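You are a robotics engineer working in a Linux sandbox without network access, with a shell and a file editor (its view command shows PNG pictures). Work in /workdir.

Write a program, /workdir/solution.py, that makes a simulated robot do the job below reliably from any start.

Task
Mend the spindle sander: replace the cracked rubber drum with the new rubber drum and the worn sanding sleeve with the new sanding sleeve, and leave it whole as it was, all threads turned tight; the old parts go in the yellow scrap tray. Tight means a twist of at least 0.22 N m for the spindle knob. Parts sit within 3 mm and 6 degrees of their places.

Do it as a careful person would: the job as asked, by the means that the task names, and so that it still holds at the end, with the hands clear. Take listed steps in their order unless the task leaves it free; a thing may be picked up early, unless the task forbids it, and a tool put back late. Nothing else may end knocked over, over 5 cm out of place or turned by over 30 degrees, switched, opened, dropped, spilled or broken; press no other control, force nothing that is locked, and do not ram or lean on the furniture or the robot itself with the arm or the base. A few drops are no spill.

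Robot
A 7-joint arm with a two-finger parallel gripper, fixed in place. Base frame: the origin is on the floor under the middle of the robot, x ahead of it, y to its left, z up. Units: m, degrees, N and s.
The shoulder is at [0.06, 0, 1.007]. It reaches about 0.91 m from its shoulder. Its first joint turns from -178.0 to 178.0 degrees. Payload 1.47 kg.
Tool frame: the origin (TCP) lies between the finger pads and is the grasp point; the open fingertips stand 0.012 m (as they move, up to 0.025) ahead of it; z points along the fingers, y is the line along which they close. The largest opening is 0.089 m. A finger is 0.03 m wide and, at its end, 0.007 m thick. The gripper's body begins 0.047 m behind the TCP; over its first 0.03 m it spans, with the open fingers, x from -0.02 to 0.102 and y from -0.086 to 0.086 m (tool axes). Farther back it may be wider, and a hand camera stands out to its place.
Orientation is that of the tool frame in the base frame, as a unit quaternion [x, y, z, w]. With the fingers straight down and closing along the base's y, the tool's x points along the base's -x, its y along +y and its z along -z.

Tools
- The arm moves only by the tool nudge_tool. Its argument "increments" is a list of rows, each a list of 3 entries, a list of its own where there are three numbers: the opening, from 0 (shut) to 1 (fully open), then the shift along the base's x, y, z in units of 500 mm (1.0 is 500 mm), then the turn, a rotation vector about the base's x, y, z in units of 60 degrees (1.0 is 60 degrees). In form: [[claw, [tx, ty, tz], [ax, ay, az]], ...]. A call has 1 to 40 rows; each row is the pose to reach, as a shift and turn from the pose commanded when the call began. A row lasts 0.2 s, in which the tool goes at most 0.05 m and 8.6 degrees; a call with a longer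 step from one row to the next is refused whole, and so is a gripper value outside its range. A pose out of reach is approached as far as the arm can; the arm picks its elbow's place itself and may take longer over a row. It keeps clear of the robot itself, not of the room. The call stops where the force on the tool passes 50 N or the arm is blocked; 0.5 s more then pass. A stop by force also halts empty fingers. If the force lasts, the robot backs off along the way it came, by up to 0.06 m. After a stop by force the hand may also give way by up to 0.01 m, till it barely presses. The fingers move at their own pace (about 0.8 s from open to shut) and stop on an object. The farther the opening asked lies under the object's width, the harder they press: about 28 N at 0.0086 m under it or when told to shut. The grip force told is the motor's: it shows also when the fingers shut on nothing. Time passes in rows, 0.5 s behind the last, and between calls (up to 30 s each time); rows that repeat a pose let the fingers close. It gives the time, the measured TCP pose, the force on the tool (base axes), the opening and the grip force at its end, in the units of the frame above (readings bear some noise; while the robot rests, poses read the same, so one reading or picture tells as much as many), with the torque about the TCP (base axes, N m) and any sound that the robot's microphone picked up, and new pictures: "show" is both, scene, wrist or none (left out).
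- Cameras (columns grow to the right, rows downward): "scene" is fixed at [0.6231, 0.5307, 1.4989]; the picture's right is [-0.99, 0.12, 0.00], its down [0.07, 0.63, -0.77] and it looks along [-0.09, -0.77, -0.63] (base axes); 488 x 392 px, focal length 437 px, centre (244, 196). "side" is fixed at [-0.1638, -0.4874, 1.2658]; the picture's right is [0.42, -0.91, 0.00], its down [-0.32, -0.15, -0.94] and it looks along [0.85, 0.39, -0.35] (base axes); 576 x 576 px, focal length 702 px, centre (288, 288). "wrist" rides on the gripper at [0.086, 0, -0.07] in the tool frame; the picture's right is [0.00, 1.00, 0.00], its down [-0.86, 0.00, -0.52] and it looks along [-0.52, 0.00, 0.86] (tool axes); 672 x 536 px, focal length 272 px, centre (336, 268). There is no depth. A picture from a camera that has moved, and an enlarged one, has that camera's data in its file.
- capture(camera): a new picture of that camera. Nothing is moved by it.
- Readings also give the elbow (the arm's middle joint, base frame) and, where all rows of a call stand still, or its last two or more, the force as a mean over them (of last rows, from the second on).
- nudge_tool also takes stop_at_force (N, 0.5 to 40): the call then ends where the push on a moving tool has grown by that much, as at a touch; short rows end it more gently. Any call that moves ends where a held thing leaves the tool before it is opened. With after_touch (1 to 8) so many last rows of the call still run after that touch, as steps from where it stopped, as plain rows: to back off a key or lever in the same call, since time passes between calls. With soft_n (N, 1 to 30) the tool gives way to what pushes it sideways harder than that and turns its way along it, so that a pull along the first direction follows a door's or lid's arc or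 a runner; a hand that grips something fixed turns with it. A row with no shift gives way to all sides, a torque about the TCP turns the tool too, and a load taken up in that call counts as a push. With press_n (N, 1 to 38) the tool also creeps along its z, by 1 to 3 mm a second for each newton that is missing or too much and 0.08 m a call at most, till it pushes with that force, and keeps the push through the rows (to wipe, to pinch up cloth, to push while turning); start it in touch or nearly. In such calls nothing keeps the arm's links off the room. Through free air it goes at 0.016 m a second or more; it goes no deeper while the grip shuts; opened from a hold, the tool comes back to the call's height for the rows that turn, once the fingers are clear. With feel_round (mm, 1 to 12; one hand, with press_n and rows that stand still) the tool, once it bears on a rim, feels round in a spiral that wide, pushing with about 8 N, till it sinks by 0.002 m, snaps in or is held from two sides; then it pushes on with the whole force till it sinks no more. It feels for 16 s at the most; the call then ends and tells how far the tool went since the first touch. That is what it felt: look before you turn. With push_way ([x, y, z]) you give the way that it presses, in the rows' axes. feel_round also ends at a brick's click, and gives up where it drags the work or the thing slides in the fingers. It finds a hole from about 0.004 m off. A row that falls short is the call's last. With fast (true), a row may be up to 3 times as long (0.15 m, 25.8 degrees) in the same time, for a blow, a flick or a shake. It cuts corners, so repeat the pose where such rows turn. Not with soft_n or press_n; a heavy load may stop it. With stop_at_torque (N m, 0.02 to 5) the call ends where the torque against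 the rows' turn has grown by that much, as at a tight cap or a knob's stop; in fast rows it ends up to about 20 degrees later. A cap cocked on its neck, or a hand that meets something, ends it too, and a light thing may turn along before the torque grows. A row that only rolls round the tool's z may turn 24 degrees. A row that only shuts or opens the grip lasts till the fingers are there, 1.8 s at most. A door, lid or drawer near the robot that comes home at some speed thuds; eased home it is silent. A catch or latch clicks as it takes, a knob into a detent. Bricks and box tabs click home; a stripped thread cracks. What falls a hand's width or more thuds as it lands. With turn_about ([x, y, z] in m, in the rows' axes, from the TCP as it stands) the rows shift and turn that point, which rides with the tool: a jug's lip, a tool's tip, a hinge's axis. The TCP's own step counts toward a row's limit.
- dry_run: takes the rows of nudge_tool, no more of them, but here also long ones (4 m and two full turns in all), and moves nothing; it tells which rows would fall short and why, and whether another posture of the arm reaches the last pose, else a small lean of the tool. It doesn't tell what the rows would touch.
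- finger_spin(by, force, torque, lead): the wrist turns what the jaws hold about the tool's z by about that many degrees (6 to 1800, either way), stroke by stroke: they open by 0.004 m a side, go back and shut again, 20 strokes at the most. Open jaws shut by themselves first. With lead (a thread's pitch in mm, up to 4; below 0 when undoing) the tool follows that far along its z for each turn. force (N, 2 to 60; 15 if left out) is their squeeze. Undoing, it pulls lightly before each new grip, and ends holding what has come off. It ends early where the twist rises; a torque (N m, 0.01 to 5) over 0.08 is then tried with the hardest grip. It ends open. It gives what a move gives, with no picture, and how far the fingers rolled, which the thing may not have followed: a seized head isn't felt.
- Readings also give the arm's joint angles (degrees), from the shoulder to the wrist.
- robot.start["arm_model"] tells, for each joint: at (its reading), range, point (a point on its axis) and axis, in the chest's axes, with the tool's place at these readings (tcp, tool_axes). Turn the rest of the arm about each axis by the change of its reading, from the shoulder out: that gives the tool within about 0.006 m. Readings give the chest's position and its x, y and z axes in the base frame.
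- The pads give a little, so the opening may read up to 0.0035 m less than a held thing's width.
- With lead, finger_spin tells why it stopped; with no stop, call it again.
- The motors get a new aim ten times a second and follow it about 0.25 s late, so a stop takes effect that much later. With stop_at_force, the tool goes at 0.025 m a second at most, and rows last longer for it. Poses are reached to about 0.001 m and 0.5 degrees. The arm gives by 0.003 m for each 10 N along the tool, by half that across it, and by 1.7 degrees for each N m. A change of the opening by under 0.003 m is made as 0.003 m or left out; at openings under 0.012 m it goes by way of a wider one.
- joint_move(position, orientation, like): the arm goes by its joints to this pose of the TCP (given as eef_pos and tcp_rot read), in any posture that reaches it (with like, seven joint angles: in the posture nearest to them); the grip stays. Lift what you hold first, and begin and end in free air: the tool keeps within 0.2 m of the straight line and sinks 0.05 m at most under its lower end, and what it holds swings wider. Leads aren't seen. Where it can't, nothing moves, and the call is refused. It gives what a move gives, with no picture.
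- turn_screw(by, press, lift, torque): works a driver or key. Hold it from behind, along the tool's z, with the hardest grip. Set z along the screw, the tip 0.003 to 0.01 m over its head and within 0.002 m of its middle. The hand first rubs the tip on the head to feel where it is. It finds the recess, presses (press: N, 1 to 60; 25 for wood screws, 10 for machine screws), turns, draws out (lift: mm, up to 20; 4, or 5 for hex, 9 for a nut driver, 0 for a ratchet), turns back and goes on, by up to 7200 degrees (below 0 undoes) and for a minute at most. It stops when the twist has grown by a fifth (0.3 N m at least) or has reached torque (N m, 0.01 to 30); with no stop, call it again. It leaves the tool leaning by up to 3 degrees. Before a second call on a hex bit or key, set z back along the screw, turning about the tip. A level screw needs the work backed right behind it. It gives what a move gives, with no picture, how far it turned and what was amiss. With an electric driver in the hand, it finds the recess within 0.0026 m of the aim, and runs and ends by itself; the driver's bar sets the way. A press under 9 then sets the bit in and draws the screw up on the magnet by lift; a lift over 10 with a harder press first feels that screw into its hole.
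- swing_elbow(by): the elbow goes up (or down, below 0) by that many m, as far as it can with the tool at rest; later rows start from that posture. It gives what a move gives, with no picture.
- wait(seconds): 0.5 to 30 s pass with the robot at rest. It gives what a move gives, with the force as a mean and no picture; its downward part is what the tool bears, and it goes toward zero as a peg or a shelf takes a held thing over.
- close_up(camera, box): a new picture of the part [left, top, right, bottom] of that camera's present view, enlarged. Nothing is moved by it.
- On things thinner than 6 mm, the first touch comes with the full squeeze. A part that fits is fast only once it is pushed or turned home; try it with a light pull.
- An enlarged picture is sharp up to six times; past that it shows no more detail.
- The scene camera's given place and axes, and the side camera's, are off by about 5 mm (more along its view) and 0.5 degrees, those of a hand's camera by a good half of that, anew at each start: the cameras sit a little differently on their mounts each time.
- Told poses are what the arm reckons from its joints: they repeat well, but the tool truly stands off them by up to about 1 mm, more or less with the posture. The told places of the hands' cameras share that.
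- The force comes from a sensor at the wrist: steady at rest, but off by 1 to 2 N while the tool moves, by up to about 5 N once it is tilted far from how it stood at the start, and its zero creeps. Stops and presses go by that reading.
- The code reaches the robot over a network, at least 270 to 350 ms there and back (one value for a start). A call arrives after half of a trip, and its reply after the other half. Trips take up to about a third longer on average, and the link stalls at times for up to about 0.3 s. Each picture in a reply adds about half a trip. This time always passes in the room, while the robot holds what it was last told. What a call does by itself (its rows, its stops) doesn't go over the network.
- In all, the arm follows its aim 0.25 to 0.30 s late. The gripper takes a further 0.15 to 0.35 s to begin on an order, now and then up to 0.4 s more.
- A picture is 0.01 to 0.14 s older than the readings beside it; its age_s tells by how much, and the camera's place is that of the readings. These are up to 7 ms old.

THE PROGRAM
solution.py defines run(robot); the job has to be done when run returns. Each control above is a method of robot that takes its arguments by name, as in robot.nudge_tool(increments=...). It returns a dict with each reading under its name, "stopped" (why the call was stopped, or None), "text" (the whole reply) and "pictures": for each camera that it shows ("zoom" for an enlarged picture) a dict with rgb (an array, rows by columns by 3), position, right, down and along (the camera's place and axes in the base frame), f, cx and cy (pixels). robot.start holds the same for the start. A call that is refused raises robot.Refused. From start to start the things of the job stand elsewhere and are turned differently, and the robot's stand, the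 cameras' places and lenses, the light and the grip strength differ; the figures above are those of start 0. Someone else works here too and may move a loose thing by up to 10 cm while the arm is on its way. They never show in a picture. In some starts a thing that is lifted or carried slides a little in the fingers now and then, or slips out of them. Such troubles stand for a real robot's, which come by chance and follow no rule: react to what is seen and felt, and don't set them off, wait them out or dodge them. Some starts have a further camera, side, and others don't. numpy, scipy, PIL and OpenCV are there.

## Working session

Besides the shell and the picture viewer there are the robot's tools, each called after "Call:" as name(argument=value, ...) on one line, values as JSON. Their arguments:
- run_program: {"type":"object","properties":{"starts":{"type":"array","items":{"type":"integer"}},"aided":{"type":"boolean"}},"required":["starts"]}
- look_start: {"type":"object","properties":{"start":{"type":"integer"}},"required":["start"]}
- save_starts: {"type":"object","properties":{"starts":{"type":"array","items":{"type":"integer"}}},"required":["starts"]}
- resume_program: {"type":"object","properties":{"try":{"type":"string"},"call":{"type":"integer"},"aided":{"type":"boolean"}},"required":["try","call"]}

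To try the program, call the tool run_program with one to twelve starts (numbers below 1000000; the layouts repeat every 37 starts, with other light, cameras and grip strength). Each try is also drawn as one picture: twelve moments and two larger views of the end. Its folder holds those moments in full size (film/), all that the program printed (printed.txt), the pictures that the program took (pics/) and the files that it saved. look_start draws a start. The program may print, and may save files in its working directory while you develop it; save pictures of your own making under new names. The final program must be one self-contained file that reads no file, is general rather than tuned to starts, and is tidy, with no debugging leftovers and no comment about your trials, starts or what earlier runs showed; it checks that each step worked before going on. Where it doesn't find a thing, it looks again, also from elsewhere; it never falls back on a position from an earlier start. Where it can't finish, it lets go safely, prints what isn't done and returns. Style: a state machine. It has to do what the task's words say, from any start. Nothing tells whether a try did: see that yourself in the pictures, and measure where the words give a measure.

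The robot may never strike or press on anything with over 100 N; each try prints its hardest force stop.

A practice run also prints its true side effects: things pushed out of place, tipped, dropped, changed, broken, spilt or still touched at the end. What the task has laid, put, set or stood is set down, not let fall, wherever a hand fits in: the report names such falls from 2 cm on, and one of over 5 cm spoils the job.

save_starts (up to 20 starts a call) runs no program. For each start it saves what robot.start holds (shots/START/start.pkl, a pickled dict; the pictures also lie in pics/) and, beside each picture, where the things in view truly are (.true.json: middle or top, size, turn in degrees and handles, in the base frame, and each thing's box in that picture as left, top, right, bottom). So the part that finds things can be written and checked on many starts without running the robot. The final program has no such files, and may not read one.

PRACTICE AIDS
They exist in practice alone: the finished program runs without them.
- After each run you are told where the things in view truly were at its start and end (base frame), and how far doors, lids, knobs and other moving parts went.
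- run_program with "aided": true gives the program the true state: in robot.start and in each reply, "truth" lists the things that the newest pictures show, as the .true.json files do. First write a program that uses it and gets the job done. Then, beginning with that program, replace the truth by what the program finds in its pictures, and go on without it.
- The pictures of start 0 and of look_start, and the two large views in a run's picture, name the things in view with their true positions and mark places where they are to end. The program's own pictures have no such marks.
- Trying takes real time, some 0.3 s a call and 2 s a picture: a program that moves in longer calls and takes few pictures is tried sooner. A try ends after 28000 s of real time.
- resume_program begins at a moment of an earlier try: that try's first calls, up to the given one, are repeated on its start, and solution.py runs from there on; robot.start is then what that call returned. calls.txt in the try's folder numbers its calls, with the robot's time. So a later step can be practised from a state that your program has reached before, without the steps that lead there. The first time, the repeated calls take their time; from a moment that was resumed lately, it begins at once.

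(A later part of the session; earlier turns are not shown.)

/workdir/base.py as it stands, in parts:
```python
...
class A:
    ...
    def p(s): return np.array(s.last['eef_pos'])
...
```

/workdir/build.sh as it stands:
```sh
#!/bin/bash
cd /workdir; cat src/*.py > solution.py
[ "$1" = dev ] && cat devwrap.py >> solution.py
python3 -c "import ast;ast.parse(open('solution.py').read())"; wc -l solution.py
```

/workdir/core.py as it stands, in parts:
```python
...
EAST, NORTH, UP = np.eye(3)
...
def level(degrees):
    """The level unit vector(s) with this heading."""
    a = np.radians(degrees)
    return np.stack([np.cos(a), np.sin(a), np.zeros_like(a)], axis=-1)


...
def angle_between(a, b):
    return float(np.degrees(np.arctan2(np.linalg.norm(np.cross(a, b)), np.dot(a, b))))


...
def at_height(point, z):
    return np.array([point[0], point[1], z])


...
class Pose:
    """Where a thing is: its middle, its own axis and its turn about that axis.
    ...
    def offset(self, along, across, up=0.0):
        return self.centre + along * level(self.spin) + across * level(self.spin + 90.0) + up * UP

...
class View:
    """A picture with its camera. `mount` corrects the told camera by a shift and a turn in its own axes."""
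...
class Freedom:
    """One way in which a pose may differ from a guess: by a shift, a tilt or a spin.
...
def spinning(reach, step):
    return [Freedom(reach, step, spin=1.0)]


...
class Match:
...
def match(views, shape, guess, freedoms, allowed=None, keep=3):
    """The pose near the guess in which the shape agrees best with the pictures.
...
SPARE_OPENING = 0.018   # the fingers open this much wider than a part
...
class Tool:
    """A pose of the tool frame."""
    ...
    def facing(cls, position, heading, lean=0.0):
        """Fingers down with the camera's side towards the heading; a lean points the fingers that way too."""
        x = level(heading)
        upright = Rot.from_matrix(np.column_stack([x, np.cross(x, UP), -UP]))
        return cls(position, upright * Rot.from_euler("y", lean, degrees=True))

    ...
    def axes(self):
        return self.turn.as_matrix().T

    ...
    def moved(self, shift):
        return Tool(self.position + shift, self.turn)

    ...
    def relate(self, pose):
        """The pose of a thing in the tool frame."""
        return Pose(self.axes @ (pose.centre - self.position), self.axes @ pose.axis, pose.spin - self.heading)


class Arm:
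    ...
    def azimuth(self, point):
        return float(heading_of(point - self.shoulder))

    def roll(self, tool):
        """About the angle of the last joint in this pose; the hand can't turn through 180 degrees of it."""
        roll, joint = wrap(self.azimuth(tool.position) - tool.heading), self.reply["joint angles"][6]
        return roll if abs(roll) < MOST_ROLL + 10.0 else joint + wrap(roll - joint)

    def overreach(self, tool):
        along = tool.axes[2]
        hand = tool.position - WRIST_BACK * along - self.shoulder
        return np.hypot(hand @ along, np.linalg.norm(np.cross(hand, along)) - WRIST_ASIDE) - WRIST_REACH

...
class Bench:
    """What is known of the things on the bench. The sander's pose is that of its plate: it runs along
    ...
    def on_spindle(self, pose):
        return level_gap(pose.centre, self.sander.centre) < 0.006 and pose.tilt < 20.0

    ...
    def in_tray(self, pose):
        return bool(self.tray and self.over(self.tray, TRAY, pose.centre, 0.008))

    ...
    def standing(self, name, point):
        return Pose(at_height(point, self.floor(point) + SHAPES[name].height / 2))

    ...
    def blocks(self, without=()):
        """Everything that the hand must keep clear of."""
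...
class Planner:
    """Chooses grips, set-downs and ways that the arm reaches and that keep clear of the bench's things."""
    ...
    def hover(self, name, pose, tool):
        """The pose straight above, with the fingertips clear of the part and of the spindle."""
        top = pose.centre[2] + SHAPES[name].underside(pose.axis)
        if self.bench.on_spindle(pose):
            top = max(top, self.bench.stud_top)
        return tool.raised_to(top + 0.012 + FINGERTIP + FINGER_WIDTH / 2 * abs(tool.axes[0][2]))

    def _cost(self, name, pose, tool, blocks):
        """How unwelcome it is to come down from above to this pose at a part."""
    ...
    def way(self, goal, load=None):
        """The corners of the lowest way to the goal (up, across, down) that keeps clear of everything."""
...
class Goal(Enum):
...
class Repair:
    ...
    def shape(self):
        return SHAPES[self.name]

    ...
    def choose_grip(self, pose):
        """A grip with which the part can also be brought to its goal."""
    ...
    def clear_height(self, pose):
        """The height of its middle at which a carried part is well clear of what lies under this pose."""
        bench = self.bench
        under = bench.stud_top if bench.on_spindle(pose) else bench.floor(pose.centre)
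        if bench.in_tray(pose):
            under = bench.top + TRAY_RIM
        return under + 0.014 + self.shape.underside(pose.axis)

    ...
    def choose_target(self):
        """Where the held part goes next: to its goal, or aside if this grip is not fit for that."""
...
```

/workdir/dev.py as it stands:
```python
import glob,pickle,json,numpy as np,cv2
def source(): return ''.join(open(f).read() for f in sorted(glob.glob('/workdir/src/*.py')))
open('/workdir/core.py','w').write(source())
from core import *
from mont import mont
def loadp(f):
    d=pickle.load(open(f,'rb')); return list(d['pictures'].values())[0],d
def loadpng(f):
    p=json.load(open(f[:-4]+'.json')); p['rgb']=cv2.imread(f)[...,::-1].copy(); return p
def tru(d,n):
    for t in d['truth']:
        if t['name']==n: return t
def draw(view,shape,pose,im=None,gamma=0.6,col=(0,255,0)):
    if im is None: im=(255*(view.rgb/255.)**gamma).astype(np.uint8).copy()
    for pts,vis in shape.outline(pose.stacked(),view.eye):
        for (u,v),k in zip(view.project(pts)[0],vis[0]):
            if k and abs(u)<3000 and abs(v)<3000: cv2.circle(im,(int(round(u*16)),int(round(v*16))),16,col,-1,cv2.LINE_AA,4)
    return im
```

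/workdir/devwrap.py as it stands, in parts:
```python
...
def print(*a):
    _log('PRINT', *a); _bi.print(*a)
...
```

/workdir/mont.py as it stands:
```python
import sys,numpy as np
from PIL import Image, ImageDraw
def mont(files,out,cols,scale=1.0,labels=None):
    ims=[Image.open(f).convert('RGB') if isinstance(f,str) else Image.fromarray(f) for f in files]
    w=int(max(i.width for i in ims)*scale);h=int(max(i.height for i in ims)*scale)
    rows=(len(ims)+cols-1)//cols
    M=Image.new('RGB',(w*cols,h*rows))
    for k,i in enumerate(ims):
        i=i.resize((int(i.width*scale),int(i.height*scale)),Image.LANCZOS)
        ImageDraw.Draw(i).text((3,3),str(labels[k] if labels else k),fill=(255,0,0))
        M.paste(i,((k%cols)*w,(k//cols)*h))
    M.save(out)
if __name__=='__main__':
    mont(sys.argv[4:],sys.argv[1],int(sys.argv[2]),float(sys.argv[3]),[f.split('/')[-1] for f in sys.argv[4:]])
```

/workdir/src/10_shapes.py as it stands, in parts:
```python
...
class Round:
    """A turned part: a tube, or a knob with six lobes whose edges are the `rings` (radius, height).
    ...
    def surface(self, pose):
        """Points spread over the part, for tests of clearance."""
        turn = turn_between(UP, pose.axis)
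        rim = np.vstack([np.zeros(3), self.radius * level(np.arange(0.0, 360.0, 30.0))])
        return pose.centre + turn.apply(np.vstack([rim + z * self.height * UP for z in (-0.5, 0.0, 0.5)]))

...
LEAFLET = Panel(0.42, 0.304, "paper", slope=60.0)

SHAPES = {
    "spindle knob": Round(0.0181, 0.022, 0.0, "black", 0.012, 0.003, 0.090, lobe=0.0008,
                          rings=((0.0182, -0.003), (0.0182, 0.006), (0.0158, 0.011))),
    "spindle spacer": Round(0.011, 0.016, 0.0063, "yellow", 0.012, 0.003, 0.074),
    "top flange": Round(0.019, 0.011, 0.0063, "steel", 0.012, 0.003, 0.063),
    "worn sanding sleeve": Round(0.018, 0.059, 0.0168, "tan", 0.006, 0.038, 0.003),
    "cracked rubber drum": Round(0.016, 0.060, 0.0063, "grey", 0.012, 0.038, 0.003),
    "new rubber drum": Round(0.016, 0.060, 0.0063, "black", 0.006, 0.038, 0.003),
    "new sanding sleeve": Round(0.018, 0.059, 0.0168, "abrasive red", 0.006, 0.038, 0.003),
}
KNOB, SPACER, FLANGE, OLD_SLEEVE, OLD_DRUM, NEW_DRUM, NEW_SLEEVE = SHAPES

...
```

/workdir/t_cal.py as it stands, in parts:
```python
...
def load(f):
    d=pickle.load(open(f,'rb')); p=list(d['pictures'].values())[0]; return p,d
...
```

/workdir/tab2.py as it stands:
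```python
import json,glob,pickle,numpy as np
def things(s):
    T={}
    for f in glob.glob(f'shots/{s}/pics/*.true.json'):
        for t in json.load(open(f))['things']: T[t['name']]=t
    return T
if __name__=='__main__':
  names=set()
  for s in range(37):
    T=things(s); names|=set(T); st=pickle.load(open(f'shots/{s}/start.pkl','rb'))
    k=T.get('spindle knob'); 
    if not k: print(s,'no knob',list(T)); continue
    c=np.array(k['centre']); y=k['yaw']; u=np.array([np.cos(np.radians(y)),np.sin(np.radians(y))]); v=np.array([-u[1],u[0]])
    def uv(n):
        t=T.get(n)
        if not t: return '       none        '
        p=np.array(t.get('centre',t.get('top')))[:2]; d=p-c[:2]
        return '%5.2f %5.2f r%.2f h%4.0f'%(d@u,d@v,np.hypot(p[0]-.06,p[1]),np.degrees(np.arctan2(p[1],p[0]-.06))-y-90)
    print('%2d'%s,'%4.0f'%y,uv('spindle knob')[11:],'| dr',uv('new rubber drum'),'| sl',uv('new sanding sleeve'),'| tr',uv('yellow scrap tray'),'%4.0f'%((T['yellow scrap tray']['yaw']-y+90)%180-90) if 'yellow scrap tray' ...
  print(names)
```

```bash
cd /workdir; python3 - <<'E'
s=open('src/10_shapes.py').read()
a=s.index('SHAPES = {'); b=s.index('KNOB, SPACER')
s=s[:a]+'''SHAPES = {
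    "spindle knob": Round(0.0186, 0.022, 0.0, "black", 0.012, 0.003, 0.090, lobe=0.001,
                          rings=((0.0189, -0.003), (0.0189, 0.0077), (0.0161, 0.0099))),
    "spindle spacer": Round(0.011, 0.016, 0.0064, "yellow", 0.012, 0.003, 0.074),
    "top flange": Round(0.019, 0.011, 0.0064, "steel", 0.012, 0.003, 0.063),
    "worn sanding sleeve": Round(0.0177, 0.0588, 0.0165, "tan", 0.006, 0.038, 0.003),
    "cracked rubber drum": Round(0.0157, 0.059, 0.0064, "grey", 0.010, 0.038, 0.003),
    "new rubber drum": Round(0.0157, 0.059, 0.0064, "black", 0.006, 0.038, 0.003),
    "new sanding sleeve": Round(0.0177, 0.0588, 0.0165, "abrasive red", 0.006, 0.038, 0.003),
}
'''+s[b:]
open('src/10_shapes.py','w').write(s)
E
cat > t_plan.py <<'E'
# offline check of the planner on all layouts with a kinematic stand-in for the arm
from dev import *
from tab2 import things
import time,sys
class R:
    Refused=KeyError
for s in ([int(a) for a in sys.argv[1:]] or range(37)):
    T=things(s); R.start=pickle.load(open(f'shots/{s}/start.pkl','rb')); rep=Repair(R); arm=rep.arm
    k=T['spindle knob']; b=rep.bench=Bench(Pose(at_height(k['centre'],.824),spin=k['yaw'])); pl=rep.planner=Planner(arm,b)
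    b.tray=Pose(at_height(T['yellow scrap tray']['top'],.77),spin=T['yellow scrap tray']['yaw'])
    # leaflet from the start's wrist/side pictures
    best=Match()
    for c in ('side','scene','wrist'):
        v=View(R.start['pictures'][c]); sd=b.sander
        m=match([v],LEAFLET,Pose(sd.offset(0,.18,.048),spin=sd.spin),[Freedom(.3,.008,shift=level(sd.spin)),Freedom(.08,.008,shift=level(sd.spin+90))]+spinning(14,2),keep=4); best=max(best,m)
    b.leaflet=best.pose; d=best.pose.centre-b.sander.centre
    for n in (NEW_DRUM,NEW_SLEEVE): b.parts[n]=b.standing(n,np.array(T[n]['centre']))
    az=arm.azimuth(b.sander.centre); arm.pose=arm.aim=Tool.facing(b.sander.offset(0,-.05,.25),az+90); arm.reply=dict(arm.reply); arm.reply['joint angles']=[0]*7
    def go(t,load=None):
        w=pl.way(t,load); arm.pose=arm.aim=t; return max(c.position[2] for c in w)
    o=f'{s:2d} leaf {d@level(b.sander.spin):.2f} {d@level(b.sander.spin+90):.2f} s{best.score:.2f}'; t0=time.time()
    try:
      while rep.steps:
        n=rep.name; p=b.parts[n]; tool=rep.choose_grip(p); arm.opening=rep.shape.width+SPARE_OPENING
        c=pl._cost(n,p,tool,b.blocks([n])); go(pl.hover(n,p,tool)); rep.held=tool.relate(p); b.parts.pop(n); arm.opening=rep.shape.width-rep.shape.squeeze
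        arm.pose=arm.aim=tool.moved((rep.clear_height(p)-p.centre[2])*UP)
        over=arm.overreach(arm.pose)
        tg,t2=rep.choose_target(); c2=pl._cost(n,tg,t2,b.blocks([n])); go(t2.moved((rep.clear_height(tg)-tg.centre[2])*UP),rep.shape.surface(rep.held)); b.parts[n]=tg; arm.pose=arm.aim=pl.hover(n,tg,t2)
        d=tg.centre-b.sander.centre; lean=angle_between(tool.axes[2],-UP)
        if lean>1 or c>.15 or c2>.15 or over>0: o+=f' | {n[:8]} r{arm.roll(tool):.0f} l{lean:.0f} c{c:.2f},{c2:.2f} o{over:.3f}'
        if rep.goal is Goal.ASIDE or not(b.on_spindle(tg) or b.in_tray(tg)): o+=f' ({d@level(b.sander.spin):.2f},{d@level(b.sander.spin+90):.2f})'
        if rep.goal is Goal.ASIDE or b.on_spindle(tg) or b.in_tray(tg): rep.steps.pop(0)
    except Setback as e: o+=f' FAIL {n} {e}'
    print(o,f'{time.time()-t0:.1f}s',flush=True)
E
python3 t_plan.py
```

```text
 0 leaf -0.08 0.17 s0.48 (0.06,-0.05) (-0.06,-0.05) (0.06,0.05) 5.6s
 1 leaf -0.14 0.15 s0.48 (0.06,-0.05) (-0.06,-0.05) (0.06,0.05) | new sand r-60 l36 c0.81,0.00 o-0.027 (0.18,-0.00) 6.7s
 2 leaf -0.01 0.17 s0.51 (0.06,-0.05) (-0.06,-0.05) (0.06,0.05) 5.8s
 3 leaf -0.12 0.15 s0.42 (0.06,-0.05) (-0.06,-0.05) (0.06,0.05) 6.3s
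 4 leaf -0.11 0.18 s0.53 (0.06,-0.05) (-0.06,-0.05) (0.06,0.05) 6.5s
 5 leaf -0.08 0.20 s0.50 (0.06,-0.05) (-0.06,-0.05) (0.06,0.05) 6.5s
 6 leaf -0.04 0.15 s0.48 (0.06,-0.05) (-0.06,-0.05) (0.06,0.05) 5.6s
 7 leaf -0.09 0.19 s0.55 (0.06,-0.05) (-0.06,-0.05) (0.06,0.05) 6.4s
 8 leaf -0.14 0.17 s0.53 (0.06,-0.05) (-0.06,-0.05) (0.06,0.05) 6.1s
 9 leaf -0.14 0.20 s0.44 (0.06,-0.05) (-0.06,-0.05) (0.06,0.05) 6.4s
10 leaf -0.04 0.17 s0.53 (-0.06,-0.05) (0.06,0.05) (-0.06,0.05) | cracked  r-90 l12 c0.00,0.01 o-0.054 5.0s
11 leaf -0.09 0.20 s0.49 (0.06,-0.05) (-0.06,-0.05) (0.06,0.05) | cracked  r-90 l12 c0.00,0.01 o-0.039 4.7s
12 leaf -0.11 0.18 s0.55 (0.06,-0.05) (-0.06,-0.05) (0.06,0.05) | cracked  r-90 l12 c0.00,0.01 o-0.082 5.5s
13 leaf -0.13 0.18 s0.52 (0.06,-0.05) (-0.06,-0.05) (0.06,0.05) 6.3s
14 leaf -0.18 0.20 s0.50 (0.06,-0.05) (-0.06,-0.05) (-0.06,0.05) 5.7s
15 leaf -0.25 0.22 s0.47 (0.06,-0.05) (-0.06,-0.05) (0.06,0.05) 5.8s
16 leaf -0.14 0.15 s0.51 (0.06,-0.05) (-0.06,-0.05) (0.06,0.05) 7.2s
17 leaf -0.08 0.18 s0.53 (0.06,-0.05) (-0.06,-0.05) (0.06,0.05) 6.4s
18 leaf -0.07 0.19 s0.49 (-0.06,-0.05) (0.06,0.05) (-0.06,0.05) 5.9s
19 leaf -0.17 0.19 s0.44 (-0.06,-0.05) (0.06,0.05) (0.18,-0.06) | cracked  r-90 l12 c0.00,0.01 o-0.009 4.7s
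20 leaf -0.15 0.18 s0.57 (0.06,-0.05) (-0.06,-0.05) (0.06,0.05) | cracked  r-90 l12 c0.00,0.01 o-0.020 | new sand r-30 l36 c0.02,0.00 o-0.005 (0.18,-0.00) 5.5s
21 leaf -0.13 0.18 s0.56 (0.06,-0.05) (-0.06,-0.05) (0.06,0.05) 6.8s
22 leaf -0.07 0.20 s0.54 (0.06,-0.05) (-0.06,-0.05) (0.06,0.05) 6.5s
23 leaf -0.04 0.18 s0.52 (0.06,-0.05) (-0.06,-0.05) (0.06,0.05) 6.6s
24 leaf -0.15 0.19 s0.56 (0.06,-0.05) (-0.06,-0.05) (0.06,0.05) 6.1s
25 leaf -0.06 0.18 s0.49 (0.06,-0.05) (-0.06,-0.05) (0.06,0.05) 6.6s
26 leaf -0.13 0.19 s0.51 (0.06,-0.05) (-0.06,-0.05) (0.06,0.05) 6.8s
27 leaf -0.06 0.20 s0.60 (0.06,-0.05) (-0.06,-0.05) (0.06,0.05) | new rubb r-60 l12 c0.01,0.00 o-0.009 (0.18,-0.00) 6.6s
28 leaf -0.11 0.18 s0.49 (0.06,-0.05) (-0.06,-0.05) (0.06,0.05) | new rubb r-45 l36 c0.02,0.00 o-0.063 (0.18,-0.13) 7.0s
29 leaf 0.01 0.18 s0.38 (0.06,-0.05) (-0.06,-0.05) (0.06,0.05) 6.7s
30 leaf -0.12 0.15 s0.50 (0.06,-0.05) (-0.06,-0.05) (0.06,0.05) 6.0s
31 leaf -0.09 0.16 s0.42 (0.06,-0.05) (-0.06,-0.05) (0.06,0.05) 5.8s
32 leaf -0.12 0.22 s0.49 (0.06,-0.05) (0.06,0.05) (-0.06,0.05) | new sand r-15 l20 c0.03,0.00 o-0.006 (0.18,-0.00) 6.7s
33 leaf -0.17 0.19 s0.44 (0.06,-0.05) (-0.06,-0.05) (0.06,0.05) 6.2s
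34 leaf -0.06 0.20 s0.48 (-0.06,-0.05) (0.06,0.05) (-0.06,0.05) | worn san r-75 l12 c0.00,0.02 o-0.062 | cracked  r-30 l20 c0.00,0.29 o-0.129 | new rubb r30 l0 c0.83,0.02 o-0.216 4.3s
35 leaf 0.03 0.18 s0.50 (0.06,-0.05) (-0.06,-0.05) (0.06,0.05) | cracked  r-90 l12 c0.00,0.03 o-0.027 4.6s
36 leaf -0.11 0.19 s0.49 (0.06,-0.05) (-0.06,-0.05) (0.06,0.05) 4.6s
```

```bash
cd /workdir; ./build.sh dev
```

```text
1513 solution.py
```

Call:
run_program(starts=[0,1,20,34], aided=true)

```text
start 0: the program ran to its end; ended at 802 s after 281 calls; force stops 0; side effects: none; picture: runs/015_start0/film.png
truly, at the start (base frame, m): new rubber drum middle [0.431, -0.288, 0.77], turned -67.0 degrees; new sanding sleeve middle [0.488, -0.411, 0.77], turned -141.0 degrees; top flange middle [0.59, -0.223, 0.892], turned -135.0 degrees; spindle spacer middle [0.59, -0.223, 0.906], turned -135.0 degrees; spindle knob middle [0.59, -0.223, 0.925], turned -135.0 degrees; worn sanding sleeve middle [0.59, -0.223, 0.857], turned -135.0 degrees; yellow scrap tray top [0.708, -0.027, 0.744], turned -129.0 degrees
truly, at the end (base frame, m): new rubber drum middle [0.591, -0.223, 0.857], turned -50.0 degrees; new sanding sleeve middle [0.591, -0.223, 0.857], turned -123.0 degrees; top flange middle [0.59, -0.223, 0.892], turned -132.0 degrees; spindle spacer middle [0.591, -0.223, 0.906], turned -133.0 degrees; spindle knob middle [0.59, -0.223, 0.925], turned 120.0 degrees; cracked rubber drum middle [0.683, -0.005, 0.774], turned -112.0 degrees; worn sanding sleeve middle [0.736, -0.046, 0.774], turned -116.0 degrees; yellow scrap tray top [0.708, -0.027, 0.744], turned -129.0 degrees
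The spindle knob is set aside.
The spindle spacer is set aside.
The top flange is set aside.
The worn sanding sleeve is put in the scrap tray.
The cracked rubber drum is put in the scrap tray.
The new rubber drum is fitted on the spindle.
The new sanding sleeve is fitted on the spindle.
The top flange is fitted on the spindle.
The spindle spacer is fitted on the spindle.
The spindle knob is fitted on the spindle.

start 1: the program ran to its end; ended at 505 s after 211 calls; force stops 0; side effects: none; picture: runs/015_start1/film.png
truly, at the start (base frame, m): new rubber drum middle [0.276, -0.36, 0.77], turned 118.0 degrees; new sanding sleeve middle [0.511, -0.596, 0.77], turned -87.0 degrees; top flange middle [0.484, -0.4, 0.892], turned -135.0 degrees; spindle spacer middle [0.484, -0.4, 0.906], turned -135.0 degrees; spindle knob middle [0.484, -0.4, 0.925], turned -135.0 degrees; worn sanding sleeve middle [0.484, -0.4, 0.857], turned -135.0 degrees; yellow scrap tray top [0.551, -0.227, 0.744], turned -112.0 degrees
truly, at the end (base frame, m): new rubber drum middle [0.276, -0.36, 0.77], turned 118.0 degrees; new sanding sleeve middle [0.511, -0.596, 0.77], turned -87.0 degrees; top flange middle [0.477, -0.481, 0.829], turned -141.0 degrees; spindle spacer middle [0.404, -0.407, 0.832], turned -142.0 degrees; spindle knob middle [0.493, -0.317, 0.835], turned -85.0 degrees; cracked rubber drum middle [0.484, -0.4, 0.857], turned -135.0 degrees; worn sanding sleeve middle [0.484, -0.4, 0.857], turned -135.0 degrees; yellow scrap tray top [0.551, -0.227, 0.744], turned -112.0 degrees; scrap tray middle [0.551, -0.227, 0.755], turned -112.0 degrees
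The spindle knob is set aside.
The spindle spacer is set aside.
VERIFY, top flange: it is not where it was set down
PICK, top flange: it is no longer where it was
VERIFY, top flange: it is not where it was set down
VERIFY, top flange: it is not where it was set down
PICK, top flange: it is no longer where it was
PICK, top flange: it is no longer where it was
PICK, top flange: it is no longer where it was
PICK, top flange: it is no longer where it was
PICK, top flange: it is no longer where it was
Not done: the top flange is not set aside.
Not done: the worn sanding sleeve is not put in the scrap tray.
Not done: the cracked rubber drum is not put in the scrap tray.
Not done: the new rubber drum is not fitted on the spindle.
Not done: the new sanding sleeve is not fitted on the spindle.
Not done: the top flange is not fitted on the spindle.
Not done: the spindle spacer is not fitted on the spindle.
Not done: the spindle knob is not fitted on the spindle.

start 20: the program ran to its end; ended at 924 s after 361 calls; force stops 0; side effects: none; picture: runs/015_start20/film.png
truly, at the start (base frame, m): new rubber drum middle [0.436, -0.458, 0.77], turned 67.0 degrees; new sanding sleeve middle [0.625, -0.602, 0.77], turned -23.0 degrees; top flange middle [0.59, -0.364, 0.892], turned -135.0 degrees; spindle spacer middle [0.59, -0.364, 0.906], turned -135.0 degrees; spindle knob middle [0.59, -0.364, 0.925], turned -135.0 degrees; worn sanding sleeve middle [0.59, -0.364, 0.857], turned -135.0 degrees; yellow scrap tray top [0.747, -0.165, 0.744], turned -162.0 degrees
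truly, at the end (base frame, m): new rubber drum middle [0.59, -0.364, 0.857], turned 111.0 degrees; new sanding sleeve middle [0.59, -0.364, 0.857], turned 49.0 degrees; top flange middle [0.59, -0.364, 0.892], turned -141.0 degrees; spindle spacer middle [0.59, -0.364, 0.906], turned -140.0 degrees; spindle knob middle [0.59, -0.364, 0.925], turned -74.0 degrees; cracked rubber drum middle [0.76, -0.196, 0.774], turned -148.0 degrees; worn sanding sleeve middle [0.735, -0.131, 0.774], turned -112.0 degrees; yellow scrap tray top [0.747, -0.165, 0.744], turned -162.0 degrees
The spindle knob is set aside.
The spindle spacer is set aside.
The top flange is set aside.
The worn sanding sleeve is put in the scrap tray.
The cracked rubber drum is put in the scrap tray.
The new rubber drum is fitted on the spindle.
The new sanding sleeve is fitted on the spindle.
The top flange is fitted on the spindle.
The spindle spacer is fitted on the spindle.
The spindle knob is fitted on the spindle.

start 34: the program ran to its end; ended at 968 s after 368 calls; force stops 0; side effects: none; picture: runs/015_start34/film.png
truly, at the start (base frame, m): new rubber drum middle [0.188, 0.476, 0.77], turned 112.0 degrees; new sanding sleeve middle [0.428, 0.453, 0.77], turned -32.0 degrees; top flange middle [0.223, 0.59, 0.892], turned -45.0 degrees; spindle spacer middle [0.223, 0.59, 0.906], turned -45.0 degrees; spindle knob middle [0.223, 0.59, 0.925], turned -45.0 degrees; worn sanding sleeve middle [0.223, 0.59, 0.857], turned -45.0 degrees; yellow scrap tray top [0.03, 0.779, 0.744], turned -39.0 degrees
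truly, at the end (base frame, m): new rubber drum middle [0.223, 0.59, 0.857], turned 58.0 degrees; new sanding sleeve middle [0.223, 0.59, 0.857], turned -10.0 degrees; top flange middle [0.223, 0.59, 0.892], turned -44.0 degrees; spindle spacer middle [0.223, 0.59, 0.906], turned -44.0 degrees; spindle knob middle [0.223, 0.59, 0.925], turned -83.0 degrees; cracked rubber drum middle [0.054, 0.809, 0.774], turned -59.0 degrees; worn sanding sleeve middle [0.007, 0.754, 0.774], turned -85.0 degrees; yellow scrap tray top [0.03, 0.779, 0.744], turned -39.0 degrees
The spindle knob is set aside.
The spindle spacer is set aside.
The top flange is set aside.
The worn sanding sleeve is put in the scrap tray.
VERIFY, cracked rubber drum: it is not where it was set down
The cracked rubber drum is put in the scrap tray.
PLACE, new rubber drum: it does not go down on the spindle
The new rubber drum is fitted on the spindle.
PICK, new sanding sleeve: it is no longer where it was
The new sanding sleeve is fitted on the spindle.
The top flange is fitted on the spindle.
The spindle spacer is fitted on the spindle.
The spindle knob is fitted on the spindle.
```

```bash
cd /workdir; grep -v "insert_rim" runs/015_start0/log.txt | grep -E "^==|   M|CAL|STOP|END|PRINT" | cut -c1-210 | sed 's/the force on the tool changed.*//' | head -170
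```

```text
== LOCATE spindle knob t=0 next call 1
   M1 v[0] find_insert insert s0.57 c0.72 at[ 0.5914 -0.2222  0.824 ] d[ 531.5 -222.1    0. ] tilt0.0 dt0.0 spin0  0.3s
   M2 v[0] find_insert insert s0.61 c0.77 at[ 0.5885 -0.2217  0.824 ] d[ 528.6 -221.6    0. ] tilt0.0 dt0.0 spin0  0.3s
   M3 v[0] find_insert insert s0.62 c0.74 at[ 0.5998 -0.2163  0.824 ] d[ 539.9 -216.2    0. ] tilt0.0 dt0.0 spin0  0.3s
== SURVEY spindle knob t=0 next call 1
   M4 v[2] find_insert insert s0.61 c0.76 at[ 0.5862 -0.2252  0.824 ] d[-13.6  -8.9   0. ] tilt0.0 dt0.0 spin0  0.0s
   M5 v[2] find_sander plate s0.73 c0.89 at[ 0.5857 -0.225   0.824 ] d[-0.6  0.2  0. ] tilt0.0 dt0.0 spin-135  0.0s
   CAL [-2.99  2.62  2.42] [ 0.03 -0.06  0.04] [ 0.58941 -0.2236   0.82499] [-0.59 -0.6   0.99]
   M15 v[2, 7, 29] find_sander plate s0.59 c0.88 at[ 0.5895 -0.2235  0.825 ] d[0.1 0.1 0. ] tilt0.0 dt0.0 spin-135  0.2s
   M16 v[2, 7, 29] find_leaflet sander leaflet s0.19 c0.64 at[ 0.7617 -0.2857  0.873 ] d[44.7 64.8  0. ] tilt0.0 dt0.0 spin-131 err[-16.3  14.3  -0. ] truetilt 0 1.1s
   M17 v[2] find_tray scrap tray s0.71 c1.00 at[ 0.7031 -0.0292  0.771 ] d[113.7 194.4   0. ] tilt0.0 dt0.0 spin51 err[-4.9 -2.2 16. ] truetilt 0 1.1s
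   M18 v[7] find_tray scrap tray s0.76 c1.00 at[ 0.7033 -0.0297  0.771 ] d[113.9 193.9   0. ] tilt0.0 dt0.0 spin52 err[-4.7 -2.7 16. ] truetilt 0 1.1s
   M19 v[29] find_tray scrap tray s0.18 c0.12 at[ 0.6965 -0.1241  0.771 ] d[107.1  99.5   0. ] tilt0.0 dt0.0 spin46 err[-11.5 -97.1  16. ] truetilt 0 1.0s
   M20 v[2] find_part new rubber drum s0.68 c1.00 at[ 0.43   -0.2896  0.7705] d[-159.4  -66.     0. ] tilt0.0 dt0.0 spin0 err[-1.  -1.6  0.5] truetilt 0 0.3s
   M21 v[2] find_part new rubber drum s0.14 c0.66 at[ 0.6241 -0.215   0.8545] d[34.7  8.6  0. ] tilt0.0 dt0.0 spin0 err[193.1  73.   84.5] truetilt 0 0.2s
   M22 v[7] find_part new rubber drum s0.72 c1.00 at[ 0.4296 -0.2896  0.7705] d[-159.8  -66.     0. ] tilt0.0 dt0.0 spin0 err[-1.4 -1.6  0.5] truetilt 0 0.3s
   M23 v[7] find_part new rubber drum s0.22 c1.00 at[ 0.5917 -0.1965  0.8545] d[ 2.3 27.1  0. ] tilt0.0 dt0.0 spin0 err[160.7  91.5  84.5] truetilt 0 0.2s
   M24 v[29] find_part new rubber drum s0.70 c1.00 at[ 0.4296 -0.2896  0.7705] d[-159.8  -66.     0. ] tilt0.0 dt0.0 spin0 err[-1.4 -1.6  0.5] truetilt 0 0.3s
   M25 v[29] find_part new rubber drum s0.21 c1.00 at[ 0.5882 -0.2532  0.8545] d[ -1.2 -29.6   0. ] tilt0.0 dt0.0 spin0 err[157.2  34.8  84.5] truetilt 0 0.2s
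   M26 v[29] find_part new sanding sleeve s0.66 c1.00 at[ 0.4875 -0.4126  0.7704] d[-102. -189.    0.] tilt0.0 dt0.0 spin0 err[-0.5 -1.6  0.4] truetilt 0 0.1s
== UNSCREW spindle knob t=41.5 next call 30
#38 252.1 finger  {'by': -1080.0, 'force': 30.0, 'torque': 1.0, 'lead': -1.25} p[0.5898, -0.223, 0.9565] h138 l0.7 F[-0.3, 0.0, -0.3] Tz-0.02 op0.0367 g27.8 j[-33, 21, 11, 92, -4, 67, -158] STOP it has come off
== LIFT spindle knob t=253.2 next call 40
   M27 v[41] measure_held spindle knob s0.46 c1.00 at[ 0.5895 -0.2239  0.951 ] d[-0.3 -1.  -2.5] tilt0.8 dt0.0 spin91 err[-0.5 -0.9 -0. ] truetilt 0 0.4s
== PLACE spindle knob t=254.8 next call 42
   M28 v[44] find_part new rubber drum s0.18 c0.95 at[ 0.4743 -0.3378  0.7705] d[ 44.8 -48.2   0. ] tilt0.0 dt0.0 spin0 err[ 43.3 -49.8   0.5] truetilt 0 0.1s
   M29 v[44] find_part new rubber drum s0.15 c0.64 at[ 0.5129 -0.2089  0.8545] d[83.3 80.7  0. ] tilt0.0 dt0.0 spin0 err[81.9 79.1 84.5] truetilt 0 0.1s
   M30 v[44] find_part new sanding sleeve s0.13 c0.25 at[ 0.4877 -0.4119  0.7704] d[0.3 0.8 0. ] tilt0.0 dt0.0 spin0 err[-0.3 -0.9  0.4] truetilt 0 0.1s
   M31 v[45] measure_held spindle knob s0.35 c1.00 at[ 0.5069 -0.2335  0.8506] d[-0.3 -1.5 -0.2] tilt0.7 dt0.7 spin16 err[-1.1 -1.5 -0.4] truetilt 1 0.5s
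#47 266.5 nudge_ 12 {'stop_at_force': 3.0} p[0.5087, -0.231, 0.8542] h63 l0.6 F[-0.1, -0.2, 0.7] Tz-0.02 op0.0367 g28.2 j[-30, 15, 2, 118, 0, 47, -90] STOP stopped in row 10: 
== VERIFY spindle knob t=268.0 next call 49
   M32 v[50] find_part new rubber drum s0.27 c0.67 at[ 0.4296 -0.2893  0.7705] d[0.  0.3 0. ] tilt0.0 dt0.0 spin0 err[-1.4 -1.3  0.5] truetilt 0 0.1s
   M33 v[50] find_part new rubber drum s0.16 c0.40 at[ 0.5158 -0.2076  0.8545] d[86.3 82.   0. ] tilt0.0 dt0.0 spin0 err[84.8 80.4 84.5] truetilt 0 0.1s
   M34 v[50] find_part new sanding sleeve s0.34 c0.75 at[ 0.4878 -0.412   0.7704] d[0.3 0.6 0. ] tilt0.0 dt0.0 spin0 err[-0.2 -1.   0.4] truetilt 0 0.1s
   M35 v[51] measure_resting spindle knob s0.40 c1.00 at[ 0.5077 -0.2319  0.836 ] d[0.4 0.4 0. ] tilt0.0 dt0.0 spin16 err[-1.3 -0.9  1. ] truetilt 0 0.2s
PRINT The spindle knob is set aside.
== PICK spindle spacer t=269.3 next call 52
== LIFT spindle spacer t=288.3 next call 65
   M36 v[66] measure_held spindle spacer s0.50 c1.00 at[ 0.5881 -0.2254  0.9473] d[-1.1 -1.8 -2.7] tilt1.4 dt1.4 spin0 err[-1.9 -2.4 -1.7] truetilt 0 0.2s
== PLACE spindle spacer t=291.0 next call 67
   M37 v[69] find_tray scrap tray s0.19 c0.32 at[ 0.689  -0.0191  0.771 ] d[-14.2  10.6   0. ] tilt0.0 dt0.0 spin52 err[-19.    7.9  16. ] truetilt 0 0.3s
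   M38 v[70] measure_held spindle spacer s0.52 c1.00 at[ 0.5976 -0.1413  0.8475] d[-0.   0.3  1. ] tilt0.4 dt0.1 spin8 err[-1.4 -2.3 -1.5] truetilt 2 0.2s
#72 301.3 nudge_ 12 {'stop_at_force': 3.0} p[0.5994, -0.1382, 0.8527] h75 l1.5 F[-0.6, -0.2, 0.3] Tz-0.01 op0.0213 g28.2 j[-20, 24, 7, 105, -5, 51, -86] STOP stopped in row 12: 
== VERIFY spindle spacer t=303.0 next call 74
   M39 v[75] find_tray scrap tray s0.24 c0.40 at[ 0.7031 -0.0301  0.771 ] d[-0.2 -0.3  0. ] tilt0.0 dt0.0 spin52 err[-4.9 -3.1 16. ] truetilt 0 0.3s
   M40 v[76] measure_resting spindle spacer s0.34 c1.00 at[ 0.5985 -0.1379  0.833 ] d[0.2 3.1 0. ] tilt0.0 dt0.0 spin0 err[-1.5  0.1  1. ] truetilt 0 0.1s
PRINT The spindle spacer is set aside.
== PICK top flange t=304.3 next call 77
== LIFT top flange t=320.5 next call 87
   M41 v[88] measure_held top flange s0.56 c1.00 at[ 0.5885 -0.2239  0.9464] d[-1.  -0.4 -1.4] tilt1.1 dt1.1 spin0 err[-1.5 -0.9 -0.6] truetilt 0 0.2s
== PLACE top flange t=323.6 next call 89
   M42 v[91] find_part new rubber drum s0.52 c0.80 at[ 0.4299 -0.2893  0.7705] d[0.3 0.3 0. ] tilt0.0 dt0.0 spin0 err[-1.1 -1.3  0.5] truetilt 0 0.1s
   M43 v[91] find_part new rubber drum s0.11 c0.40 at[ 0.5587 -0.2308  0.8545] d[129.2  58.8   0. ] tilt0.0 dt0.0 spin0 err[127.7  57.2  84.5] truetilt 0 0.1s
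   M44 v[91] find_part new sanding sleeve s0.24 c0.65 at[ 0.4871 -0.4126  0.7704] d[-0.3  0.   0. ] tilt0.0 dt0.0 spin0 err[-0.9 -1.6  0.4] truetilt 0 0.1s
   M45 v[91] find_part new sanding sleeve s0.10 c0.12 at[ 0.5736 -0.3193  0.8544] d[86.2 93.4  0. ] tilt0.0 dt0.0 spin0 err[85.6 91.7 84.4] truetilt 0 0.1s
   M46 v[92] measure_held top flange s0.51 c0.99 at[ 0.5814 -0.3056  0.845 ] d[ 0.3 -0.2  0.2] tilt0.3 dt0.2 spin-8 err[-1.6 -1.6 -0. ] truetilt 1 0.2s
#94 333.9 nudge_ 12 {'stop_at_force': 3.0} p[0.5831, -0.3049, 0.8523] h59 l1.0 F[-0.4, 0.1, 0.1] Tz-0.02 op0.0367 g26.2 j[-30, 32, 0, 92, -1, 56, -89] STOP stopped in row 11: 
== VERIFY top flange t=335.6 next call 96
   M47 v[97] find_part new rubber drum s0.57 c1.00 at[ 0.4298 -0.2894  0.7705] d[-0.1 -0.1  0. ] tilt0.0 dt0.0 spin0 err[-1.2 -1.4  0.5] truetilt 0 0.1s
   M48 v[97] find_part new rubber drum s0.14 c0.71 at[ 0.5678 -0.2303  0.8545] d[138.   58.9   0. ] tilt0.0 dt0.0 spin0 err[136.8  57.7  84.5] truetilt 0 0.1s
   M49 v[97] find_part new sanding sleeve s0.61 c1.00 at[ 0.4873 -0.4125  0.7704] d[-0.2  0.2  0. ] tilt0.0 dt0.0 spin0 err[-0.7 -1.5  0.4] truetilt 0 0.1s
   M50 v[97] find_part new sanding sleeve s0.06 c0.30 at[ 0.5518 -0.3097  0.8544] d[ 64.3 102.9   0. ] tilt0.0 dt0.0 spin0 err[ 63.8 101.3  84.4] truetilt 0 0.1s
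   M51 v[98] measure_resting top flange s0.30 c1.00 at[ 0.5825 -0.3049  0.8305] d[0.8 0.8 0. ] tilt0.0 dt0.0 spin0 err[-0.5  0.1  1.5] truetilt 0 0.1s
PRINT The top flange is set aside.
== PICK worn sanding sleeve t=336.9 next call 99
== LIFT worn sanding sleeve t=352.3 next call 106
   M52 v[108] measure_held worn sanding sleeve s0.43 c0.94 at[ 0.589  -0.2239  0.971 ] d[-0.4 -0.  -0.3] tilt0.4 dt0.4 spin0 err[-1.  -0.9  0. ] truetilt 0 0.3s
== PLACE worn sanding sleeve t=358.6 next call 109
   MOVED fence thumb nut [0.902, 0.159, 0.747] -> [0.944, 0.201, 0.747] 0
   MOVED fence thumb nut [0.944, 0.201, 0.747] -> [0.902, 0.159, 0.747] 0
   MOVED fence thumb nut [0.902, 0.159, 0.747] -> [0.944, 0.201, 0.747] 0
   MOVED fence thumb nut [0.944, 0.201, 0.747] -> [0.902, 0.159, 0.747] 0
   MOVED fence thumb nut [0.902, 0.159, 0.747] -> [0.944, 0.201, 0.747] 0
   M53 v[111] find_tray scrap tray s0.55 c0.88 at[ 0.7075 -0.0263  0.771 ] d[4.3 3.4 0. ] tilt0.0 dt0.0 spin52 err[-0.5  0.7 16. ] truetilt 0 0.3s
   MOVED fence thumb nut [0.944, 0.201, 0.747] -> [0.902, 0.159, 0.747] 0
   MOVED fence thumb nut [0.902, 0.159, 0.747] -> [0.944, 0.201, 0.747] 0
   M54 v[112] measure_held worn sanding sleeve s0.49 c1.00 at[ 0.7292 -0.0511  0.8126] d[-0.9 -0.6 -1.4] tilt0.5 dt0.2 spin18 err[-0.8 -2.1 -0.4] truetilt 0 0.3s
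   MOVED fence thumb nut [0.944, 0.201, 0.747] -> [0.902, 0.159, 0.747] 0
   MOVED fence thumb nut [0.902, 0.159, 0.747] -> [0.944, 0.201, 0.747] 0
   MOVED fence thumb nut [0.944, 0.201, 0.747] -> [0.902, 0.159, 0.747] 0
   MOVED fence thumb nut [0.902, 0.159, 0.747] -> [0.944, 0.201, 0.747] 0
   M55 v[114] find_tray scrap tray s0.49 c0.84 at[ 0.7082 -0.026   0.771 ] d[0.7 0.3 0. ] tilt0.0 dt0.0 spin52 err[ 0.2  1.  16. ] truetilt 0 0.3s
   MOVED fence thumb nut [0.944, 0.201, 0.747] -> [0.902, 0.159, 0.747] 0
   MOVED fence thumb nut [0.902, 0.159, 0.747] -> [0.944, 0.201, 0.747] 0
   M56 v[115] measure_held worn sanding sleeve s0.48 c0.95 at[ 0.7345 -0.0472  0.8145] d[ 0.3  0.4 -0.4] tilt0.0 dt0.0 spin19 err[-0.5 -2.2 -0.5] truetilt 0 0.3s
   MOVED fence thumb nut [0.944, 0.201, 0.747] -> [0.902, 0.159, 0.747] 0
   MOVED fence thumb nut [0.902, 0.159, 0.747] -> [0.944, 0.201, 0.747] 0
   MOVED fence thumb nut [0.944, 0.201, 0.747] -> [0.902, 0.159, 0.747] 0
   MOVED fence thumb nut [0.902, 0.159, 0.747] -> [0.944, 0.201, 0.747] 0
   MOVED fence thumb nut [0.944, 0.201, 0.747] -> [0.902, 0.159, 0.747] 0
   MOVED fence thumb nut [0.902, 0.159, 0.747] -> [0.944, 0.201, 0.747] 0
#118 376.9 nudge_ 5 {'stop_at_force': 3.0} p[0.7361, -0.0461, 0.8076] h86 l0.6 F[-0.5, 0.0, 0.2] Tz-0.03 op0.0353 g14.8 j[-9, 52, 9, 66, -9, 62, -86] STOP stopped in row 5: 
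   MOVED fence thumb nut [0.944, 0.201, 0.747] -> [0.902, 0.159, 0.747] 0
   MOVED fence thumb nut [0.902, 0.159, 0.747] -> [0.944, 0.201, 0.747] 0
== VERIFY worn sanding sleeve t=378.4 next call 120
   MOVED fence thumb nut [0.944, 0.201, 0.747] -> [0.902, 0.159, 0.747] 0
   MOVED fence thumb nut [0.902, 0.159, 0.747] -> [0.944, 0.201, 0.747] 0
   MOVED fence thumb nut [0.944, 0.201, 0.747] -> [0.902, 0.159, 0.747] 0
   MOVED fence thumb nut [0.902, 0.159, 0.747] -> [0.944, 0.201, 0.747] 0
   M57 v[121] find_tray scrap tray s0.54 c0.80 at[ 0.7075 -0.0271  0.771 ] d[-0.7 -1.1  0. ] tilt0.0 dt0.0 spin52 err[-0.5 -0.1 16. ] truetilt 0 0.3s
   MOVED fence thumb nut [0.944, 0.201, 0.747] -> [0.902, 0.159, 0.747] 0
   MOVED fence thumb nut [0.902, 0.159, 0.747] -> [0.944, 0.201, 0.747] 0
   M58 v[122] measure_resting worn sanding sleeve s0.64 c1.00 at[ 0.7355 -0.0459  0.7744] d[0.3 1.  0. ] tilt0.0 dt0.0 spin0 err[-0.5  0.1  0.4] truetilt 0 0.1s
PRINT The worn sanding sleeve is put in the scrap tray.
== PICK cracked rubber drum t=379.8 next call 123
   MOVED fence thumb nut [0.944, 0.201, 0.747] -> [0.902, 0.159, 0.747] 0
   MOVED fence thumb nut [0.902, 0.159, 0.747] -> [0.944, 0.201, 0.747] 0
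   MOVED fence thumb nut [0.944, 0.201, 0.747] -> [0.902, 0.159, 0.747] 0
   MOVED fence thumb nut [0.902, 0.159, 0.747] -> [0.944, 0.201, 0.747] 0
== LIFT cracked rubber drum t=401.0 next call 135
   M59 v[137] measure_held cracked rubber drum s0.50 c1.00 at[ 0.5885 -0.2241  0.971 ] d[-0.8 -0.4 -0. ] tilt0.8 dt0.7 spin0 err[-1.5 -1.1 -0. ] truetilt 0 0.2s
== PLACE cracked rubber drum t=407.4 next call 138
   MOVED fence thumb nut [0.944, 0.201, 0.747] -> [0.902, 0.159, 0.747] 0
   MOVED fence thumb nut [0.902, 0.159, 0.747] -> [0.944, 0.201, 0.747] 0
   MOVED fence thumb nut [0.944, 0.201, 0.747] -> [0.902, 0.159, 0.747] 0
   MOVED fence thumb nut [0.902, 0.159, 0.747] -> [0.944, 0.201, 0.747] 0
   MOVED fence thumb nut [0.944, 0.201, 0.747] -> [0.902, 0.159, 0.747] 0
   MOVED fence thumb nut [0.902, 0.159, 0.747] -> [0.944, 0.201, 0.747] 0
   M60 v[140] find_tray scrap tray s0.36 c0.52 at[ 0.7076 -0.0262  0.771 ] d[0.1 1.  0. ] tilt0.0 dt0.0 spin51 err[-0.4  0.8 16. ] truetilt 0 0.3s
   MOVED fence thumb nut [0.944, 0.201, 0.747] -> [0.902, 0.159, 0.747] 0
   MOVED fence thumb nut [0.902, 0.159, 0.747] -> [0.944, 0.201, 0.747] 0
   M61 v[141] measure_held cracked rubber drum s0.50 c1.00 at[ 0.6796 -0.0064  0.8147] d[-1.9 -0.4 -1.4] tilt0.9 dt0.8 spin22 err[-1.4 -1.4  0.7] truetilt 0 0.3s
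   MOVED fence thumb nut [0.944, 0.201, 0.747] -> [0.902, 0.159, 0.747] 0
   MOVED fence thumb nut [0.902, 0.159, 0.747] -> [0.944, 0.201, 0.747] 0
   MOVED fence thumb nut [0.944, 0.201, 0.747] -> [0.902, 0.159, 0.747] 0
   MOVED fence thumb nut [0.902, 0.159, 0.747] -> [0.944, 0.201, 0.747] 0
   MOVED fence thumb nut [0.944, 0.201, 0.747] -> [0.902, 0.159, 0.747] 0
   MOVED fence thumb nut [0.902, 0.159, 0.747] -> [0.944, 0.201, 0.747] 0
   MOVED fence thumb nut [0.944, 0.201, 0.747] -> [0.902, 0.159, 0.747] 0
   MOVED fence thumb nut [0.902, 0.159, 0.747] -> [0.944, 0.201, 0.747] 0
   MOVED fence thumb nut [0.944, 0.201, 0.747] -> [0.902, 0.159, 0.747] 0
   MOVED fence thumb nut [0.902, 0.159, 0.747] -> [0.944, 0.201, 0.747] 0
   MOVED fence thumb nut [0.944, 0.201, 0.747] -> [0.902, 0.159, 0.747] 0
   MOVED fence thumb nut [0.902, 0.159, 0.747] -> [0.944, 0.201, 0.747] 0
#147 425.3 nudge_ 5 {'stop_at_force': 3.0} p[0.6826, -0.0048, 0.8082] h90 l0.8 F[-0.3, -0.2, 0.5] Tz-0.02 op0.0311 g25.0 j[-9, 40, 11, 88, -10, 53, -84] STOP stopped in row 4: 
   MOVED fence thumb nut [0.944, 0.201, 0.747] -> [0.902, 0.159, 0.747] 0
   MOVED fence thumb nut [0.902, 0.159, 0.747] -> [0.944, 0.201, 0.747] 0
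== VERIFY cracked rubber drum t=426.8 next call 149
   MOVED fence thumb nut [0.944, 0.201, 0.747] -> [0.902, 0.159, 0.747] 0
   MOVED fence thumb nut [0.902, 0.159, 0.747] -> [0.944, 0.201, 0.747] 0
   MOVED fence thumb nut [0.944, 0.201, 0.747] -> [0.902, 0.159, 0.747] 0
   MOVED fence thumb nut [0.902, 0.159, 0.747] -> [0.944, 0.201, 0.747] 0
   M62 v[150] find_tray scrap tray s0.42 c0.58 at[ 0.7079 -0.0256  0.771 ] d[0.4 1.5 0. ] tilt0.0 dt0.0 spin51 err[-0.1  1.4 16. ] truetilt 0 0.3s
   MOVED fence thumb nut [0.944, 0.201, 0.747] -> [0.902, 0.159, 0.747] 0
   MOVED fence thumb nut [0.902, 0.159, 0.747] -> [0.944, 0.201, 0.747] 0
   M63 v[151] measure_resting cracked rubber drum s0.56 c0.80 at[ 0.682  -0.0055  0.7745] d[1.2 0.2 0. ] tilt0.0 dt0.0 spin0 err[-1.  -0.5  0.5] truetilt 0 0.1s
PRINT The cracked rubber drum is put in the scrap tray.
== PICK new rubber drum t=428.3 next call 152
   MOVED fence thumb nut [0.944, 0.201, 0.747] -> [0.902, 0.159, 0.747] 0
   MOVED fence thumb nut [0.902, 0.159, 0.747] -> [0.944, 0.201, 0.747] 0
   MOVED fence thumb nut [0.944, 0.201, 0.747] -> [0.902, 0.159, 0.747] 0
   MOVED fence thumb nut [0.902, 0.159, 0.747] -> [0.944, 0.201, 0.747] 0
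   M64 v[156] find_part new rubber drum s0.73 c1.00 at[ 0.4296 -0.2887  0.7705] d[-0.2  0.7  0. ] tilt0.0 dt0.0 spin0 err[-1.4 -0.7  0.5] truetilt 0 0.1s
   M65 v[156] find_part new rubber drum s0.10 c0.85 at[ 0.5013 -0.2292  0.8545] d[71.5 60.2  0. ] tilt0.0 dt0.0 spin0 err[70.3 58.8 84.5] truetilt 0 0.1s
   M66 v[156] find_part new sanding sleeve s0.38 c0.75 at[ 0.4873 -0.4113  0.7704] d[0.1 1.2 0. ] tilt0.0 dt0.0 spin0 err[-0.7 -0.3  0.4] truetilt 0 0.1s
   M67 v[157] measure_resting new rubber drum s0.70 c1.00 at[ 0.4296 -0.2888  0.7705] d[-0.2  0.6  0. ] tilt0.0 dt0.0 spin0 err[-1.4 -0.8  0.5] truetilt 0 0.1s
== LIFT new rubber drum t=449.0 next call 165
   M68 v[166] measure_held new rubber drum s0.47 c1.00 at[ 0.4275 -0.2919  0.7813] d[-2.  -2.9 -3. ] tilt0.3 dt0.0 spin0 err[-2.5 -3.9 -2.7] truetilt 0 0.2s
== PLACE new rubber drum t=450.5 next call 167
   M69 v[169] measure_held new rubber drum s0.44 c1.00 at[ 0.5887 -0.2236  0.9715] d[-0.9  0.7  0.1] tilt0.1 dt0.2 spin15 err[-2.3 -4.6 -2.5] truetilt 0 0.2s
#171 459.8 nudge_ 20 {'stop_at_force': 4.0} p[0.5902, -0.2208, 0.99] h67 l0.3 F[-0.5, 0.0, 0.3] Tz-0.02 op0.0301 g13.1 j[-24, 20, 2, 88, 0, 73, -89] STOP stopped in row 9: 
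== VERIFY new rubber drum t=474.1 next call 175
   M70 v[176] measure_on_spindle new rubber drum s0.66 c1.00 at[ 0.5889 -0.2236  0.8575] d[-0.5 -0.  -5.9] tilt0.0 dt0.0 spin0 err[-1.1 -0.6  0.5] truetilt 0 0.1s
PRINT The new rubber drum is fitted on the spindle.
== PICK new sanding sleeve t=476.0 next call 177
   M71 v[180] find_part new sanding sleeve s0.64 c1.00 at[ 0.4874 -0.4117  0.7704] d[0.1 0.8 0. ] tilt0.0 dt0.0 spin0 err[-0.6 -0.7  0.4] truetilt 0 0.1s
   M72 v[181] measure_resting new sanding sleeve s0.62 c1.00 at[ 0.4875 -0.4115  0.7704] d[0.3 1.  0. ] tilt0.0 dt0.0 spin0 err[-0.5 -0.5  0.4] truetilt 0 0.1s
== LIFT new sanding sleeve t=497.6 next call 192
   M73 v[193] measure_held new sanding sleeve s0.52 c1.00 at[ 0.4859 -0.4122  0.7827] d[-1.1 -1.1 -1.2] tilt0.2 dt0.1 spin0 err[-2.1 -1.2 -1.3] truetilt 0 0.3s
== PLACE new sanding sleeve t=499.1 next call 194
```

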